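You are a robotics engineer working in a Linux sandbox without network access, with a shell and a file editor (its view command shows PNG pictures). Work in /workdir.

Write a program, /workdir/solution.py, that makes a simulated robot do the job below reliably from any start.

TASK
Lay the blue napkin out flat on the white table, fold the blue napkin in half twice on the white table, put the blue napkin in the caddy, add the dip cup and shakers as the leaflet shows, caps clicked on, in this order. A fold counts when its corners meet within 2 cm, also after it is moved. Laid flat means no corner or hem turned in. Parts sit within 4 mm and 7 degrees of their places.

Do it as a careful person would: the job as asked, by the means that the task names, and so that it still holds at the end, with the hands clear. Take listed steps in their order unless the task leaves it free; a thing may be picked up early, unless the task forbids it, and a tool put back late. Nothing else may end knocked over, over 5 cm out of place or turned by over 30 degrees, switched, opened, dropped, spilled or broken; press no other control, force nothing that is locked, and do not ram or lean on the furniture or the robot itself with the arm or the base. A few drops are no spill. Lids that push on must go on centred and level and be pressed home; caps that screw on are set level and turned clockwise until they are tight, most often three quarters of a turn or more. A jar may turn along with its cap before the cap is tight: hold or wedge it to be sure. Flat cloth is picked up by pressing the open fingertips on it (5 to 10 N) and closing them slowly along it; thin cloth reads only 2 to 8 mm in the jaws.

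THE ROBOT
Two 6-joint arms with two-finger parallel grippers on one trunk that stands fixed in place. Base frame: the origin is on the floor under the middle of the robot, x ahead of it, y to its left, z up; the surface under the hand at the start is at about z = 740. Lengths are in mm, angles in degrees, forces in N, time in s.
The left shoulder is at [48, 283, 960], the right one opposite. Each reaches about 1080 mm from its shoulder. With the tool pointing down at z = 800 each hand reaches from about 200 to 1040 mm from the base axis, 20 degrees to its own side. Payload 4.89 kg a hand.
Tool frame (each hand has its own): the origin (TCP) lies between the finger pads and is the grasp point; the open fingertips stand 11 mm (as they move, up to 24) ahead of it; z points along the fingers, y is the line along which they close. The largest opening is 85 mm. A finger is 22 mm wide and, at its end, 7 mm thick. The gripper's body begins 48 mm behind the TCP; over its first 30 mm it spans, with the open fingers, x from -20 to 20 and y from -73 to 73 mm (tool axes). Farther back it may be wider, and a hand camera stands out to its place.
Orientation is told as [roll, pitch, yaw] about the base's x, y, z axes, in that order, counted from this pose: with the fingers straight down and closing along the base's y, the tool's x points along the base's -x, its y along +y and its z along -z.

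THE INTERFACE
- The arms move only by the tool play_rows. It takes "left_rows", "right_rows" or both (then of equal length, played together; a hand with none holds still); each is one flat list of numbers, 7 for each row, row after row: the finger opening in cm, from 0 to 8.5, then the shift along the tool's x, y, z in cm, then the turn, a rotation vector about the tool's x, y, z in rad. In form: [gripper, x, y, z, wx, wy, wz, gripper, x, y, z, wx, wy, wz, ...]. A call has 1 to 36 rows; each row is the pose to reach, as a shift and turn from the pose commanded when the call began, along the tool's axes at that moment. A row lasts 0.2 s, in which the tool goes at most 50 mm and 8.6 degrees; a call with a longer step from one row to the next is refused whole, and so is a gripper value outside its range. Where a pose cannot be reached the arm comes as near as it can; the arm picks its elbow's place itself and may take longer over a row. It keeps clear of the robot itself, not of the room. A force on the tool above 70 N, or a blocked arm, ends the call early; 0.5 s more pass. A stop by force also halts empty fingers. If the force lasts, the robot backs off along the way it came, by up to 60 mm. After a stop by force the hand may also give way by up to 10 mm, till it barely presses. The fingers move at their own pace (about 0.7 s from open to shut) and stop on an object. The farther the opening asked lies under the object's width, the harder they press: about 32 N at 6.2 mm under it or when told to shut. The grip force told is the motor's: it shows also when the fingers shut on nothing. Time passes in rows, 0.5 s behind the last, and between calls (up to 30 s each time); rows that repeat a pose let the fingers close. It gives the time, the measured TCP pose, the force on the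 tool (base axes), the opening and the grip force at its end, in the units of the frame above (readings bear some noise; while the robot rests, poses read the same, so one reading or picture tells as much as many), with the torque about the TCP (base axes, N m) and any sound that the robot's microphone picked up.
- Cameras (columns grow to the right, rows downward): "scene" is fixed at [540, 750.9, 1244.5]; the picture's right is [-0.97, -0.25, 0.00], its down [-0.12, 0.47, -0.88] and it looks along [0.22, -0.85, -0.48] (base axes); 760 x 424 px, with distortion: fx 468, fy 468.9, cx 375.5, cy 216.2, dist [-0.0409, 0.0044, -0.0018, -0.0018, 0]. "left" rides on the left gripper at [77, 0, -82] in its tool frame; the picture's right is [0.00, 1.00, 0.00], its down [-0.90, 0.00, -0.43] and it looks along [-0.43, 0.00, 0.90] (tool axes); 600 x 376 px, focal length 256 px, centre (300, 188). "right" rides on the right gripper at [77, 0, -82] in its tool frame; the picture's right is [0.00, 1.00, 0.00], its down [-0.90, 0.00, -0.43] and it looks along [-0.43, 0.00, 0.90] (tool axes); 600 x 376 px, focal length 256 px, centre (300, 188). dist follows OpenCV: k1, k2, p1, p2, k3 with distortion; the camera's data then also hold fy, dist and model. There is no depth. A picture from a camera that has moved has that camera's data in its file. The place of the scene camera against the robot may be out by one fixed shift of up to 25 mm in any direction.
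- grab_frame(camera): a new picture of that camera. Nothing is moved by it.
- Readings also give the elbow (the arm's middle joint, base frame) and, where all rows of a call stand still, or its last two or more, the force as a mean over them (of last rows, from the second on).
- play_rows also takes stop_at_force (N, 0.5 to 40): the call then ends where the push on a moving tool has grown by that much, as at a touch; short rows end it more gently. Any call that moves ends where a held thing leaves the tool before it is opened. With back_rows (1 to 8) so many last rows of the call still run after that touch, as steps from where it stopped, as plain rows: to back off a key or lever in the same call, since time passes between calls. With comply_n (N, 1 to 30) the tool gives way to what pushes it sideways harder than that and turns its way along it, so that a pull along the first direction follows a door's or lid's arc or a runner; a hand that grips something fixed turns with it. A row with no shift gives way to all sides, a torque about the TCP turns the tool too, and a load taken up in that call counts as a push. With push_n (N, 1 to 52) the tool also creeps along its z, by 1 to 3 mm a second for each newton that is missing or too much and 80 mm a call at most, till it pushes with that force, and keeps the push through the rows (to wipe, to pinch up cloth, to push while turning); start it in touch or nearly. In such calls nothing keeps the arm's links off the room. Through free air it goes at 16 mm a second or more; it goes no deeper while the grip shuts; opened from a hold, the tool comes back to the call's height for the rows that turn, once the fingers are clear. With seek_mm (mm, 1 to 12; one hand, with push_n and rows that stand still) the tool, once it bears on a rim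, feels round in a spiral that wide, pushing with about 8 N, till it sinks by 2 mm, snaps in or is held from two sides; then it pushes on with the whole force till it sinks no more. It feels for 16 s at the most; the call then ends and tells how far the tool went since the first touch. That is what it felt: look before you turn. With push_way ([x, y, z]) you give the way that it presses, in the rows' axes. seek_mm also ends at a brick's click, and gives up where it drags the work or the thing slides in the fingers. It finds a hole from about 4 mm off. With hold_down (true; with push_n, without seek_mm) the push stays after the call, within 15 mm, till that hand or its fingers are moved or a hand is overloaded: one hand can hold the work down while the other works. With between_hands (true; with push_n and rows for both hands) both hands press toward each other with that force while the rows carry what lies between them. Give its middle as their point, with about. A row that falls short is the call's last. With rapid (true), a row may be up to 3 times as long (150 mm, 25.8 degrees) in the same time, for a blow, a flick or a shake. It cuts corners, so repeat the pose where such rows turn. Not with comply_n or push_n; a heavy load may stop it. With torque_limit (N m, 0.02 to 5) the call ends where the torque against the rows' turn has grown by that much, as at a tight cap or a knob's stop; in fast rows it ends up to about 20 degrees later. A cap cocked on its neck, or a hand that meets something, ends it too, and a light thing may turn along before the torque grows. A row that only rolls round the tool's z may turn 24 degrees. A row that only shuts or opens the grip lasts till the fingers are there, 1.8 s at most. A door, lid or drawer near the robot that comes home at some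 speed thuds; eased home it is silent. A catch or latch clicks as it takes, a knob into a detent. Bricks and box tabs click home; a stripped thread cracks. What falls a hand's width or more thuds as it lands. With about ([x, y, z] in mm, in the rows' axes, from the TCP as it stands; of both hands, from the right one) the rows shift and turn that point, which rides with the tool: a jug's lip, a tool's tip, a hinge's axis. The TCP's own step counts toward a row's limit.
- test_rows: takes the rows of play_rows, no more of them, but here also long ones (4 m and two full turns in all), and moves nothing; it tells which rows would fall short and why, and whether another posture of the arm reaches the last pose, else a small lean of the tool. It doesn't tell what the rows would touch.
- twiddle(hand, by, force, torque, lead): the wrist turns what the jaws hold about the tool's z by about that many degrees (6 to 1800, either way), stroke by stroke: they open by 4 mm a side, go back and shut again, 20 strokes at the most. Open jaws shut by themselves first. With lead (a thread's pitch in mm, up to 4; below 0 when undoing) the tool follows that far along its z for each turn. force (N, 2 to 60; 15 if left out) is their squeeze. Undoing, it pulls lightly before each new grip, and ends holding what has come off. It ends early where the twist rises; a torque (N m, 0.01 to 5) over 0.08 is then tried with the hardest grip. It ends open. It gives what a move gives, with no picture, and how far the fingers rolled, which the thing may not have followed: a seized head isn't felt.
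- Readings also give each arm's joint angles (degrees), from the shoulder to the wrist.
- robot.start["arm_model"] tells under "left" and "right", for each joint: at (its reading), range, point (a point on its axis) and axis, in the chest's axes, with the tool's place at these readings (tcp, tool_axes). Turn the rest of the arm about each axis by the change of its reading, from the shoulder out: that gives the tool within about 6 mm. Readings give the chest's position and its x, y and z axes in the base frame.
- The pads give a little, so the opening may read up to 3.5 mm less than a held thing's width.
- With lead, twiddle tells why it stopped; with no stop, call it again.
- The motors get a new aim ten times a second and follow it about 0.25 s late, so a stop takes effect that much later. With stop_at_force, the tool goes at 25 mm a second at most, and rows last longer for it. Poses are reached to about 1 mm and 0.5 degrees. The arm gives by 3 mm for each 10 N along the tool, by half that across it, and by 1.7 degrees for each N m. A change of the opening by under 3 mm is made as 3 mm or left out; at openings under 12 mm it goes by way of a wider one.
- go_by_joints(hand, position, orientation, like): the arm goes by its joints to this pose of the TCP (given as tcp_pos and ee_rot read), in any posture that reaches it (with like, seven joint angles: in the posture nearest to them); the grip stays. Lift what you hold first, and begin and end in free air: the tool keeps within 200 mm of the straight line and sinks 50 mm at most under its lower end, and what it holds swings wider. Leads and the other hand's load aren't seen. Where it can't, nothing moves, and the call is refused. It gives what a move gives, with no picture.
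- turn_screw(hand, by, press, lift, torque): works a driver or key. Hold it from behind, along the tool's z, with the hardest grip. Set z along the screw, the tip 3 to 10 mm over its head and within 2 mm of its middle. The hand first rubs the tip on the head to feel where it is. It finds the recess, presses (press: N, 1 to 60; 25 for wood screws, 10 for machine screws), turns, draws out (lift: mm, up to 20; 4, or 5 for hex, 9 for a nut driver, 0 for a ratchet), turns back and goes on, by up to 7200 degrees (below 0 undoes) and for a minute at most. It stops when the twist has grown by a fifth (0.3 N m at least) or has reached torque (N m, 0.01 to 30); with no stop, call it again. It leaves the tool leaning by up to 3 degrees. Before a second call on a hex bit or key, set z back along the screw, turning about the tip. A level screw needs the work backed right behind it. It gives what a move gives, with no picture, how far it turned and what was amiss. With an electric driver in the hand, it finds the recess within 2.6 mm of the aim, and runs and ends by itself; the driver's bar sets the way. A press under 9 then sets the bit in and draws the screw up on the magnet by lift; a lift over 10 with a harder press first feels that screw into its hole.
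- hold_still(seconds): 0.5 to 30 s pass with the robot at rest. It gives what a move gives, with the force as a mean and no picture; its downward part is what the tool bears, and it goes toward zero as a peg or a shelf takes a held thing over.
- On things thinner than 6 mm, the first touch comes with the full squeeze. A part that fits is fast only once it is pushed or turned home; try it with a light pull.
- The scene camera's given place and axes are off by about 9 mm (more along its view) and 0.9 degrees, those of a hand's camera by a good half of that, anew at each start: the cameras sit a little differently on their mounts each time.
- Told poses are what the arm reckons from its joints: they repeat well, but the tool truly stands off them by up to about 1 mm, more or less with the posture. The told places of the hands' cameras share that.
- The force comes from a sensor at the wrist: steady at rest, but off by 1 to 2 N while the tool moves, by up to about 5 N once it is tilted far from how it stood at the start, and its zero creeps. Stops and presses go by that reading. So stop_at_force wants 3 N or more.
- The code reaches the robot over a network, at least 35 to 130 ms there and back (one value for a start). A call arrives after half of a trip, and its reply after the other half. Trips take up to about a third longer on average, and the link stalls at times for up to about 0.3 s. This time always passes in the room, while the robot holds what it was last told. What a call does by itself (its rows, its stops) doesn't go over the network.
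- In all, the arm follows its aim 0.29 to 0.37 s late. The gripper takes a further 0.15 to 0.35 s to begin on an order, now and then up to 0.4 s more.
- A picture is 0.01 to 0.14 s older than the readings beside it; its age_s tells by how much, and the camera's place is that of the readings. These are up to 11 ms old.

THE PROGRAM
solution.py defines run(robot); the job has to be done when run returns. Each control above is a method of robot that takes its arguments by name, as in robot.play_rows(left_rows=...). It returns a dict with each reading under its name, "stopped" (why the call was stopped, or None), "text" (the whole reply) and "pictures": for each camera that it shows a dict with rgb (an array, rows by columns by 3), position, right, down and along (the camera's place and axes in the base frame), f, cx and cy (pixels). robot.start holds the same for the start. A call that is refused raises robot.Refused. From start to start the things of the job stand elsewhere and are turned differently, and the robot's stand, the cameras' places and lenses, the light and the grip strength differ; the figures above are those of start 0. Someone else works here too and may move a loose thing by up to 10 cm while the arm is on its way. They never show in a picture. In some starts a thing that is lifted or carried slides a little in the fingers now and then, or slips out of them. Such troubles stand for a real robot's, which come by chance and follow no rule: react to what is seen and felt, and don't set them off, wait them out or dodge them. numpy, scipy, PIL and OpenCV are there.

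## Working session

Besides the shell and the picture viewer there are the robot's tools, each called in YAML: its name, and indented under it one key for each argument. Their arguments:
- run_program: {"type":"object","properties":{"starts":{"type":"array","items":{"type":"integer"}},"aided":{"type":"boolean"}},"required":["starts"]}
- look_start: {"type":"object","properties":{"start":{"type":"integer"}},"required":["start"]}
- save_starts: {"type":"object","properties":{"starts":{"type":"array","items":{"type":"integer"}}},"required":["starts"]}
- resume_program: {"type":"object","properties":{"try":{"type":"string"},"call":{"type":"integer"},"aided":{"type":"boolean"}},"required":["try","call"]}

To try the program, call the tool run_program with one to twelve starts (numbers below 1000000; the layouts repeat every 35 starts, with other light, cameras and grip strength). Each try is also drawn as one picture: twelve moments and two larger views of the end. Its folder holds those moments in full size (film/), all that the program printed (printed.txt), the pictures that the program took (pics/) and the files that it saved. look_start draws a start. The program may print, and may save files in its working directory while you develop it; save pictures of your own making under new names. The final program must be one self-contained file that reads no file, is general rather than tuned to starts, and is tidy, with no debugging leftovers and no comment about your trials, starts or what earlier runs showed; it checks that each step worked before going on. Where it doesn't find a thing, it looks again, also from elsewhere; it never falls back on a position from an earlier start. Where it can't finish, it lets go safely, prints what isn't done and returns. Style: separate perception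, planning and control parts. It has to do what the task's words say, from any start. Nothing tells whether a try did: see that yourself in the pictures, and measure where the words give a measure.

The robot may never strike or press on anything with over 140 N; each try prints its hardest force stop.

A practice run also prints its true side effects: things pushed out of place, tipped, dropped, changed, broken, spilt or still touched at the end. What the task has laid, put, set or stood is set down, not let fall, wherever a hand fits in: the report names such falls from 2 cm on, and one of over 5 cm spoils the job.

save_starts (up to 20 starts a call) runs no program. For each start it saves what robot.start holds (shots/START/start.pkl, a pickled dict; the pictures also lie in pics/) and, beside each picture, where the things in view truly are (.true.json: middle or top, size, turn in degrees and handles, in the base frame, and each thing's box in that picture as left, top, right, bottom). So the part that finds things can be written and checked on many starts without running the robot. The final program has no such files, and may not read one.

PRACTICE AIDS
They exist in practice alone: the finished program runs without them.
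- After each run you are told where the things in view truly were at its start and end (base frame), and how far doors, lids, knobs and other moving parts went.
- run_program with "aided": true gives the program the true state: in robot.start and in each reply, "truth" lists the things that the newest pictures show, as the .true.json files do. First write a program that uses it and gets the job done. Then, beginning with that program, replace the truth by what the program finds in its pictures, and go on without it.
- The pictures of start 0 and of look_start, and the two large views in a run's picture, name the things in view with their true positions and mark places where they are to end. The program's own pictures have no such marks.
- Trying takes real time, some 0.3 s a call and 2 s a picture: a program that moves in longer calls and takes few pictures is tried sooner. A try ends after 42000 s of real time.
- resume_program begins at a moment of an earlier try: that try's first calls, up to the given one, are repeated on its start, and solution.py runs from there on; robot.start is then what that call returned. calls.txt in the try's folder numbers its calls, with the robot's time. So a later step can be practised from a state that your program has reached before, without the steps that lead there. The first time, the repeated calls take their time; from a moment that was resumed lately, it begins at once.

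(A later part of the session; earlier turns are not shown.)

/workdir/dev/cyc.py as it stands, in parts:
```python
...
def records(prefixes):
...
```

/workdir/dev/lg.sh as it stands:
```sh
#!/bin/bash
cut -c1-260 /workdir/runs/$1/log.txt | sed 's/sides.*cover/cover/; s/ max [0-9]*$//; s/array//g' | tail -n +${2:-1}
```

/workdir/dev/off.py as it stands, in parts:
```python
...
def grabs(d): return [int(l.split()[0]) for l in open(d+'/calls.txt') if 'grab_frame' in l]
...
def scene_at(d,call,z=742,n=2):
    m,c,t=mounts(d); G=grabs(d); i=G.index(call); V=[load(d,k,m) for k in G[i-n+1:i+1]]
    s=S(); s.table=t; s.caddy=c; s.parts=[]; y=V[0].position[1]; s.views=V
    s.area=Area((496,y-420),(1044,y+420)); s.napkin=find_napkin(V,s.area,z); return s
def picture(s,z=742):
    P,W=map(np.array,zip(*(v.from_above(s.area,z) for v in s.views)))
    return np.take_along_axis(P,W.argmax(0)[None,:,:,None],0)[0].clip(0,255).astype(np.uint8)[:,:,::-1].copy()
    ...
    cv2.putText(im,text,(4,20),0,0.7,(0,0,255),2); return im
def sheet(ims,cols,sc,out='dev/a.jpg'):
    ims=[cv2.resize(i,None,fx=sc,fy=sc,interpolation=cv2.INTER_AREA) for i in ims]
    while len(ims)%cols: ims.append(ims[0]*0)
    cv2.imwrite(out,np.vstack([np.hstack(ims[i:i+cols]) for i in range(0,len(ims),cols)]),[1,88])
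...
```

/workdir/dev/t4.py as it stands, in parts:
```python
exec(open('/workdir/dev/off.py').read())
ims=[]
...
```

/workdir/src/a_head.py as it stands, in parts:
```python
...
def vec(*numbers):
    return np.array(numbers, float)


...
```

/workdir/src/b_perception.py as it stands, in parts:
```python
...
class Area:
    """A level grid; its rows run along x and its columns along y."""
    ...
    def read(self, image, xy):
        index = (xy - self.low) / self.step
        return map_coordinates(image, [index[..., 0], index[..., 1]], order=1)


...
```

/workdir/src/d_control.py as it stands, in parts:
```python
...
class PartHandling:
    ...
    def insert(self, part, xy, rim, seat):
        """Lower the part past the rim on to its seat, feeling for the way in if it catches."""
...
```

run_program:
  starts: [100,104,108,112,116,121]
  aided: true

```text
start 100: the program ran to its end; ended at 1087 s after 460 calls; force stops 0; side effects: none; picture: runs/035_start100/film.png
truly, at the start (base frame, mm): blue napkin middle [856.0, 215.0, 757.0], its own corners [[769.0, 270.0, 741.0], [764.0, 172.0, 749.0], [953.0, 227.0, 741.0], [931.0, 311.0, 741.0]], 23% lying open; white table top [820.0, -55.0, 740.0], turned 0.0 degrees; caddy top [657.0, -365.0, 745.0], turned -90.0 degrees; salt shaker middle [676.0, 42.0, 775.0], turned -88.0 degrees; pepper shaker middle [656.0, 410.0, 775.0], turned -115.0 degrees; dip cup middle [564.0, 221.0, 762.0], turned 8.0 degrees; shaker cap middle [714.0, 309.0, 748.0], turned 143.0 degrees; shaker cap middle [612.0, 140.0, 748.0], turned 12.0 degrees; caddy middle [689.0, -365.0, 754.0], turned -90.0 degrees; caddy leaflet middle [975.0, -102.0, 873.0], turned -82.0 degrees
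truly, at the end (base frame, mm): blue napkin middle [652.0, -369.0, 748.0], its own corners [[573.0, -449.0, 753.0], [571.0, -443.0, 748.0], [570.0, -442.0, 749.0], [573.0, -446.0, 753.0]], 26% lying open; white table top [820.0, -55.0, 740.0], turned 0.0 degrees; caddy top [657.0, -365.0, 745.0], turned -90.0 degrees; salt shaker middle [563.0, 414.0, 775.0], turned -89.0 degrees; pepper shaker middle [656.0, 410.0, 775.0], turned -115.0 degrees; dip cup middle [561.0, 317.0, 762.0], turned 7.0 degrees; shaker cap middle [714.0, 309.0, 748.0], turned 143.0 degrees; shaker cap middle [801.0, 353.0, 748.0], turned 13.0 degrees; caddy middle [689.0, -365.0, 754.0], turned -90.0 degrees; caddy leaflet middle [977.0, -102.0, 873.0], turned -83.0 degrees

start 104: the program ran to its end; ended at 1166 s after 506 calls; force stops 0; side effects: none; picture: runs/035_start104/film.png
truly, at the start (base frame, mm): blue napkin middle [846.0, 382.0, 759.0], its own corners [[720.0, 398.0, 741.0], [763.0, 318.0, 766.0], [948.0, 364.0, 741.0], [846.0, 492.0, 741.0]], 29% lying open; white table top [820.0, 45.0, 740.0], turned 0.0 degrees; caddy top [657.0, -265.0, 745.0], turned -90.0 degrees; salt shaker middle [564.0, 271.0, 775.0], turned -88.0 degrees; pepper shaker middle [557.0, 454.0, 775.0], turned -64.0 degrees; dip cup middle [651.0, 345.0, 762.0], turned -50.0 degrees; shaker cap middle [693.0, 542.0, 748.0], turned 9.0 degrees; shaker cap middle [747.0, 413.0, 748.0], turned -114.0 degrees; caddy middle [689.0, -265.0, 754.0], turned -90.0 degrees; caddy leaflet middle [983.0, -90.0, 873.0], turned -80.0 degrees
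truly, at the end (base frame, mm): blue napkin middle [687.0, 93.0, 742.0], its own corners [[808.0, -58.0, 744.0], [819.0, 225.0, 741.0], [522.0, 247.0, 750.0], [528.0, -61.0, 741.0]], 89% lying open; white table top [820.0, 45.0, 740.0], turned 0.0 degrees; caddy top [657.0, -265.0, 745.0], turned -90.0 degrees; salt shaker middle [597.0, 549.0, 775.0], turned -88.0 degrees; pepper shaker middle [557.0, 454.0, 775.0], turned -64.0 degrees; dip cup middle [645.0, 417.0, 762.0], turned -51.0 degrees; shaker cap middle [693.0, 542.0, 748.0], turned 9.0 degrees; shaker cap middle [738.0, 424.0, 748.0], turned -123.0 degrees; caddy middle [689.0, -265.0, 754.0], turned -90.0 degrees

start 108: the program ran to its end; ended at 1024 s after 437 calls; force stops 0; side effects: none; picture: runs/035_start108/film.png
truly, at the start (base frame, mm): blue napkin middle [796.0, 136.0, 757.0], its own corners [[706.0, 178.0, 741.0], [705.0, 79.0, 752.0], [851.0, 62.0, 741.0], [832.0, 231.0, 741.0]], 25% lying open; white table top [820.0, -105.0, 740.0], turned 0.0 degrees; caddy top [657.0, -415.0, 745.0], turned -90.0 degrees; salt shaker middle [846.0, 278.0, 775.0], turned 5.0 degrees; pepper shaker middle [553.0, 413.0, 775.0], turned 178.0 degrees; dip cup middle [670.0, 398.0, 762.0], turned -56.0 degrees; shaker cap middle [578.0, 220.0, 748.0], turned -108.0 degrees; shaker cap middle [607.0, 93.0, 748.0], turned 56.0 degrees
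truly, at the end (base frame, mm): blue napkin middle [653.0, -414.0, 748.0], its own corners [[574.0, -493.0, 763.0], [571.0, -486.0, 752.0], [568.0, -491.0, 752.0], [569.0, -485.0, 746.0]], 26% lying open; white table top [820.0, -105.0, 740.0], turned 0.0 degrees; caddy top [657.0, -415.0, 745.0], turned -90.0 degrees; salt shaker middle [846.0, 278.0, 775.0], turned 5.0 degrees; pepper shaker middle [553.0, 413.0, 775.0], turned 178.0 degrees; dip cup middle [670.0, 398.0, 762.0], turned -56.0 degrees; shaker cap middle [577.0, 269.0, 748.0], turned -108.0 degrees; shaker cap middle [672.0, 268.0, 748.0], turned 56.0 degrees; caddy middle [689.0, -415.0, 754.0], turned -90.0 degrees; caddy leaflet middle [964.0, -237.0, 873.0], turned -84.0 degrees

start 112: the program ran to its end; ended at 1207 s after 494 calls; force stops 0; side effects: none; picture: runs/035_start112/film.png
truly, at the start (base frame, mm): blue napkin middle [855.0, 162.0, 758.0], its own corners [[762.0, 220.0, 741.0], [758.0, 122.0, 744.0], [927.0, 119.0, 744.0], [933.0, 250.0, 741.0]], 22% lying open; white table top [820.0, -105.0, 740.0], turned 0.0 degrees; caddy top [657.0, -415.0, 745.0], turned -90.0 degrees; salt shaker middle [744.0, 384.0, 775.0], turned -15.0 degrees; pepper shaker middle [643.0, 82.0, 775.0], turned -155.0 degrees; dip cup middle [581.0, 405.0, 762.0], turned -1.0 degrees; shaker cap middle [618.0, -35.0, 748.0], turned -106.0 degrees; shaker cap middle [759.0, 447.0, 748.0], turned 0.0 degrees; caddy middle [689.0, -415.0, 754.0], turned -90.0 degrees
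truly, at the end (base frame, mm): blue napkin middle [653.0, -401.0, 749.0], its own corners [[556.0, -486.0, 754.0], [573.0, -477.0, 756.0], [575.0, -463.0, 750.0], [568.0, -460.0, 746.0]], 27% lying open; white table top [820.0, -105.0, 740.0], turned 0.0 degrees; caddy top [657.0, -415.0, 745.0], turned -90.0 degrees; salt shaker middle [744.0, 384.0, 775.0], turned -15.0 degrees; pepper shaker middle [645.0, 268.0, 775.0], turned -156.0 degrees; dip cup middle [581.0, 405.0, 762.0], turned -1.0 degrees; shaker cap middle [549.0, 268.0, 748.0], turned -106.0 degrees; shaker cap middle [759.0, 447.0, 748.0], turned 0.0 degrees; caddy middle [689.0, -415.0, 754.0], turned -90.0 degrees; caddy leaflet middle [1003.0, -124.0, 873.0], turned -93.0 degrees

start 116: the program ran to its end; ended at 917 s after 377 calls; force stops 0; side effects: none; picture: runs/035_start116/film.png
truly, at the start (base frame, mm): blue napkin middle [859.0, 220.0, 756.0], its own corners [[752.0, 279.0, 741.0], [776.0, 166.0, 741.0], [929.0, 152.0, 741.0], [915.0, 324.0, 742.0]], 25% lying open; white table top [820.0, -55.0, 740.0], turned 0.0 degrees; caddy top [657.0, -365.0, 745.0], turned -90.0 degrees; salt shaker middle [714.0, 103.0, 775.0], turned 162.0 degrees; pepper shaker middle [724.0, 339.0, 775.0], turned -174.0 degrees; dip cup middle [580.0, 348.0, 762.0], turned -99.0 degrees; shaker cap middle [634.0, 436.0, 748.0], turned 76.0 degrees; shaker cap middle [664.0, 228.0, 748.0], turned 31.0 degrees; caddy middle [689.0, -365.0, 754.0], turned -90.0 degrees
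truly, at the end (base frame, mm): blue napkin middle [620.0, 11.0, 746.0], its own corners [[507.0, -17.0, 742.0], [509.0, -10.0, 758.0], [550.0, -85.0, 744.0], [555.0, -79.0, 741.0]], 29% lying open; white table top [820.0, -55.0, 740.0], turned 0.0 degrees; caddy top [657.0, -365.0, 745.0], turned -90.0 degrees; salt shaker middle [766.0, 438.0, 775.0], turned 162.0 degrees; pepper shaker middle [724.0, 339.0, 775.0], turned -174.0 degrees; dip cup middle [580.0, 348.0, 762.0], turned -99.0 degrees; shaker cap middle [634.0, 436.0, 748.0], turned 76.0 degrees; shaker cap middle [825.0, 354.0, 748.0], turned 31.0 degrees; caddy middle [689.0, -365.0, 754.0], turned -90.0 degrees

start 121: the program ran to its end; ended at 831 s after 348 calls; force stops 0; side effects: none; picture: runs/035_start121/film.png
truly, at the start (base frame, mm): blue napkin middle [798.0, 276.0, 760.0], its own corners [[702.0, 318.0, 741.0], [736.0, 210.0, 742.0], [832.0, 316.0, 781.0], [831.0, 375.0, 741.0]], 21% lying open; white table top [820.0, -5.0, 740.0], turned 0.0 degrees; caddy top [657.0, -315.0, 745.0], turned -90.0 degrees; salt shaker middle [629.0, 223.0, 775.0], turned -9.0 degrees; pepper shaker middle [655.0, 430.0, 775.0], turned -70.0 degrees; dip cup middle [880.0, 410.0, 762.0], turned 117.0 degrees; shaker cap middle [656.0, 329.0, 748.0], turned 29.0 degrees; shaker cap middle [727.0, 389.0, 748.0], turned 155.0 degrees; caddy middle [689.0, -315.0, 754.0], turned -90.0 degrees; caddy leaflet middle [955.0, -138.0, 873.0], turned -91.0 degrees
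truly, at the end (base frame, mm): blue napkin middle [696.0, 46.0, 742.0], its own corners [[543.0, 218.0, 743.0], [537.0, -108.0, 750.0], [837.0, -133.0, 743.0], [856.0, 188.0, 757.0]], 94% lying open; white table top [820.0, -5.0, 740.0], turned 0.0 degrees; caddy top [657.0, -315.0, 745.0], turned -90.0 degrees; salt shaker middle [562.0, 464.0, 775.0], turned -9.0 degrees; pepper shaker middle [655.0, 430.0, 775.0], turned -70.0 degrees; dip cup middle [880.0, 410.0, 762.0], turned 117.0 degrees; shaker cap middle [574.0, 366.0, 748.0], turned 29.0 degrees; shaker cap middle [727.0, 389.0, 748.0], turned 155.0 degrees; caddy middle [689.0, -315.0, 754.0], turned -90.0 degrees
```

```bash
cd /workdir && python3 dev/cyc.py 035; grep -h '>>\|Error\|note' runs/035_*/log.txt | cut -c1-170 | head -30
```

```text
35_100.0 0 25 0 25 [4,14] 6 30.0 t553 F1<12>( -1, -2)( -1, -5) 169x337 |F2<14>(  2, -0)(  0, -1)( -6,  2) 168x170 |T<38>( -6, -0)( 16,-23)(-11,  4) 168x167 
35_100.1 3 25 0 0 [4,14] 6 45.0 t164 F1<11>( -3,  0)(  4, -0) 169x336 |F2<17>( 15,  4)( 11, -0)(  0, -3) 165x166 |T< 9>( -2, -6)( -3, -7)(  0, -3) 169x168 
35_104.0 3 25 0 25 [8,20] 6 30.0 t378 F1<17>( -2,  9)(-15,  8) 166x340 |F2<242> 
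35_104.1 3 0 0 25 [4,14] 6 45.0 10 tries were not enough for the napkin folded in the caddy
35_108.0 3 25 4 0 [8,20] 6 45.0 t215 F1<14>(  4,  1)( -4, -9) 169x338 |F2<60> |T<57>(-39,-20)(-35,-44)(-26,  5) 168x181 
35_108.1 0 25 0 0 [4,14] 6 30.0 t469 F1<15>( -1,  5)(  4, -1) 169x338 |F2<24>( 12, -3)( -6,-11)( 14,  1) 167x168 |T<19>( -5, -8)( -6, -2)( -3, -7) 170x169 
35_112.0 0 0 0 0 [8,20] 6 30.0 t603 F1<14>( -8,  1)( -4, -5) 167x340 |F2<17>(  5,  6)( -1, -1)( -4,  5) 168x167 |T<19>( -3,  2)( -2,  8)( -6,  7) 169x167 
35_112.1 3 0 0 0 [8,20] 6 30.0 t246 F1<24>(-22,  9)(-20,  7) 173x338 |F2<46>(  5, -1)( -2, 27)( 23, 39) 166x190 |T<30>( -7, -3)(-19, 23)( -2, 14) 177x178 
35_116.0 0 25 4 25 [4,14] 6 30.0 t225 F1<19>( -0,  7)( -7,  2) 168x337 |F2<84> stopped in row 1 (right hand): the held thing left the tool;
35_116.1 3 0 4 25 [4,14] 6 30.0 t363 F1<12>( -6,  0)(  6,  1) 168x334 |F2<87> 
35_121.0 0 0 4 0 [8,20] 6 30.0 the left hand pinched no cloth
35_121.1 0 0 4 25 [8,20] 6 30.0 4 tries were not enough for the napkin folded in the caddy
[901 c396 1481s] >> trying again: the left hand pinched no cloth
[929 c407 1515s] >> trying again: the left hand pinched no cloth
[1018 c445 1698s]    note: play_rows stopped in row 7 (left hand): the held thing left the tool; the commanded pose is now the measured one
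[1018 c445 1698s] >> trying again: stopped in row 7 (left hand): the held thing left the tool; the commanded pose is now the measured one
[1045 c457 1723s]    note: play_rows stopped in row 1 (left hand): the held thing left the tool; the commanded pose is now the measured one
[1045 c457 1723s] >> trying again: stopped in row 1 (left hand): the held thing left the tool; the commanded pose is now the measured one
[1152 c500 1956s] >> CYCLE 10 tries were not enough for the napkin folded in the caddy
[498 c223 812s] >> trying again: the left hand pinched no cloth
[557 c244 984s]    note: play_rows stopped in row 1 (right hand): the held thing left the tool; the commanded pose is now the measured one
[557 c244 984s] >> trying again: stopped in row 1 (right hand): the held thing left the tool; the commanded pose is now the measured one
[225 c112 258s] >> trying again: the right hand pinched no cloth
[864 c365 1298s] >> trying again: the right hand pinched no cloth
[461 c203 771s]    note: play_rows stopped in row 1 (right hand): the held thing left the tool; the commanded pose is now the measured one
[461 c203 771s] >> CYCLE stopped in row 1 (right hand): the held thing left the tool; the commanded pose is now the measured one
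[477 c209 913s] >> trying again: the left hand pinched no cloth
[524 c227 1024s]    note: play_rows stopped in row 1 (left hand): the held thing left the tool; the commanded pose is now the measured one
[524 c227 1024s] >> trying again: stopped in row 1 (left hand): the held thing left the tool; the commanded pose is now the measured one
[708 c298 1417s] >> CYCLE the left hand pinched no cloth
[743 c312 1458s] >> trying again: the left hand pinched no cloth
[769 c323 1477s] >> trying again: the left hand pinched no cloth
[797 c334 1501s] >> trying again: the left hand pinched no cloth
[824 c345 1522s] >> trying again: the left hand pinched no cloth
[831 c348 1529s] >> CYCLE 4 tries were not enough for the napkin folded in the caddy
```

```bash
cd /workdir && dev/lg.sh 035_start121 | grep -v 'pinpoint\|set_down\|see_parts' | cut -c1-200 | tail -n +6 | cut -c1-175 | grep -v 'TRUE open 0.[0-8]' | tail -42; sed -n 293,298p runs/035_start121/calls.txt;  sed -n 305,313p runs/035_start121/calls.txt
```

```text
[385 c175 660s] lay_by_hem
[415 c185 709s] pinch ('left', ([522.2, -94.4]), -52, 2.1)
[440 c194 818s] pinch ('right', ([724.1,  19.7]), -68, 2.1)
[445 c196 841s] pull_taut 278
[454 c199 880s] shake_out
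[477 c209 913s] >> trying again: the left hand pinched no cloth
[492 c215 960s] recover
[520 c225 1008s] pinch ('left', ([578. ,  76.2]), -66, 0.0) ('right', ([ 673.7, -152.8]), 114, 2.1)
[524 c227 1024s]    note: play_rows stopped in row 1 (left hand): the held thing left the tool; the commanded pose is now the measured one
[524 c227 1024s] >> trying again: stopped in row 1 (left hand): the held thing left the tool; the commanded pose is now the measured one
[541 c233 1084s] heap_in_middle
[544 c234 1086s] recover
[566 c243 1119s] pinch ('left', ([624.4, -53.3]), -52, 2.3)
[596 c255 1207s] pinch ('left', ([619.9,  -3.6]), 23, 1.6)
[620 c264 1294s] pinch ('right', ([770.1,  65.8]), 59, 1.6)
[626 c266 1316s] pull_taut 275
[634 c269 1342s] shake_out
[643 c274 1348s] napkin [682.6  54.8] size [335.5 336.1] ang -3 cover 0.981 TRUE open 0.98 top 755 K [[530, 229, 741], [510, -99, 748], [836, -115, 742], [827, 188, 750]] near
[647 c275 1351s]    marks far [3 0 0 0 1 1] near [ 2  2  1  0 -1  0] left [-2  0  2  3] right [0 1 0 1] corners [ 6 15  0  1]
[657 c279 1367s] wipe ('left', ([557.8, 178.5]), ([548.9, 178.5]), 0) ('right', ([547.8, -52.1]), ([547.8, -52.1]), 0)
[665 c284 1373s] napkin [679.3  57.1] size [335.4 335.3] ang -2 cover 0.980 TRUE open 0.98 top 755 K [[523, 228, 742], [510, -100, 750], [836, -112, 743], [822, 189, 750]] nea
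[669 c285 1374s]    marks far [4 0 0 0 0 1] near [ 2  2  2  0 -1  0] left [-2  0  1  3] right [0 0 0 1] corners [ 6 15  1  1]
[685 c289 1398s] wipe ('left', ([816.8, 185.2]), ([814.7, 183.4]), -50) ('right', ([813.6, -87.5]), ([815., -89.]), 42)
[694 c294 1404s] napkin [694.9  51.9] size [336.7 339.8] ang -3 cover 0.995 TRUE open 0.99 top 757 K [[540, 224, 742], [523, -105, 752], [854, -122, 744], [855, 200, 757]] nea
[699 c295 1406s]    marks far [ 0 -1  0  0 -1  2] near [ 3  2  2 -1 -1  0] left [-2  0  1 -1] right [-1 -1 -1  0] corners [-3  5  0  1]
[708 c298 1417s] >> CYCLE the left hand pinched no cloth
[723 c304 1445s] recover
[729 c308 1449s] napkin [695.3  45.3] size [325.6 344.1] ang -5 cover 0.925 TRUE open 0.92 top 759 K [[548, 214, 743], [547, -113, 750], [838, -133, 743], [856, 188, 757]] nea
[743 c312 1458s] >> trying again: the left hand pinched no cloth
[750 c315 1464s] recover
[755 c319 1468s] napkin [699.9  44.6] size [325.5 344.7] ang -3 cover 0.928 TRUE open 0.92 top 758 K [[548, 214, 743], [546, -113, 750], [838, -133, 743], [856, 188, 757]] nea
[769 c323 1477s] >> trying again: the left hand pinched no cloth
[776 c326 1485s] recover
[782 c330 1488s] napkin [693.6  46.3] size [326.2 343.8] ang -5 cover 0.930 TRUE open 0.92 top 758 K [[548, 214, 743], [542, -110, 750], [838, -133, 743], [856, 188, 757]] nea
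[797 c334 1501s] >> trying again: the left hand pinched no cloth
[804 c337 1509s] recover
[810 c341 1512s] napkin [692.2  43.5] size [330.9 340. ] ang -4 cover 0.920 TRUE open 0.91 top 759 K [[539, 203, 743], [542, -110, 750], [838, -133, 743], [854, 188, 757]] nea
[824 c345 1522s] >> trying again: the left hand pinched no cloth
[831 c348 1529s] recover
[831 c348 1529s] >> CYCLE 4 tries were not enough for the napkin folded in the caddy
[831 c348 1529s] recover
[831 c348 1529s] END TRUE open 0.94 top 757 K [[543, 218, 743], [537, -108, 750], [837, -133, 743], [856, 188, 757]] near [315, 301, 301, 315]
293 694.8 s play_rows
294 695.0 s grab_frame
295 699.0 s play_rows
296 702.9 s play_rows
297 704.2 s play_rows
298 708.6 s play_rows
305 726.9 s play_rows
306 727.0 s grab_frame
307 729.3 s play_rows
308 729.4 s grab_frame
309 733.5 s play_rows
310 737.1 s play_rows
311 738.5 s play_rows
312 743.1 s play_rows
313 745.1 s play_rows
```

```bash
cd /workdir && cat > dev/fs.py <<'EOF'
# sheet of states: fs.py PREFIXES STAGES [names]
exec(open('dev/off.py').read())
sys.path.insert(0,'dev'); from cyc import records
rows=[]
for R in records(sys.argv[1].split(',')):
    if sys.argv[3:] and not any(n in R['name'] for n in sys.argv[3:]): continue
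    for k in sys.argv[2].split(','):
        if k not in R: continue
        call=R[k]['call']; G=grabs(R['dir']); call=max(g for g in G if g<=call); z={'flat':742,'F1':744,'F2':746,'T':751}[k]
        s=scene_at(R['dir'],call,z,1 if k=='T' else 2); n=s.napkin
        half=vec(*{'flat':(190,190),'F1':(120,190)}.get(k,(120,120)))
        s.area=Area(n.middle-half,n.middle+half,0.8); im=picture(s,z)
        for j,q in enumerate(np.array(R[k]['K'])[R.get('order',[0,1,2,3])]):
            p=(vec(*q[:2])-s.area.low)/.8; cv2.circle(im,(int(p[1]),int(p[0])),2,[(0,0,255),(0,160,255),(0,255,0),(255,0,255)][j],-1)
        im=im[::-1,::-1].copy(); cv2.putText(im,'%s %s %.0f'%(R['name'],k,R.get('g'+k,R.get('g1',0))),(4,16),0,0.55,(0,0,255),2); rows.append(im)
H=max(i.shape[0] for i in rows); lines=[[]]
for i in rows:
    if sum(j.shape[1] for j in lines[-1])+i.shape[1]>1900: lines.append([])
    lines[-1].append(cv2.copyMakeBorder(i,0,H-i.shape[0],0,0,0))
lines=[np.hstack(l) for l in lines]; W=max(l.shape[1] for l in lines)
cv2.imwrite('dev/a.jpg',np.vstack([cv2.copyMakeBorder(l,0,0,0,W-l.shape[1],0) for l in lines]),[1,85])
EOF
python3 dev/fs.py 035 F1,F2,T
```

```text
(no output)
```

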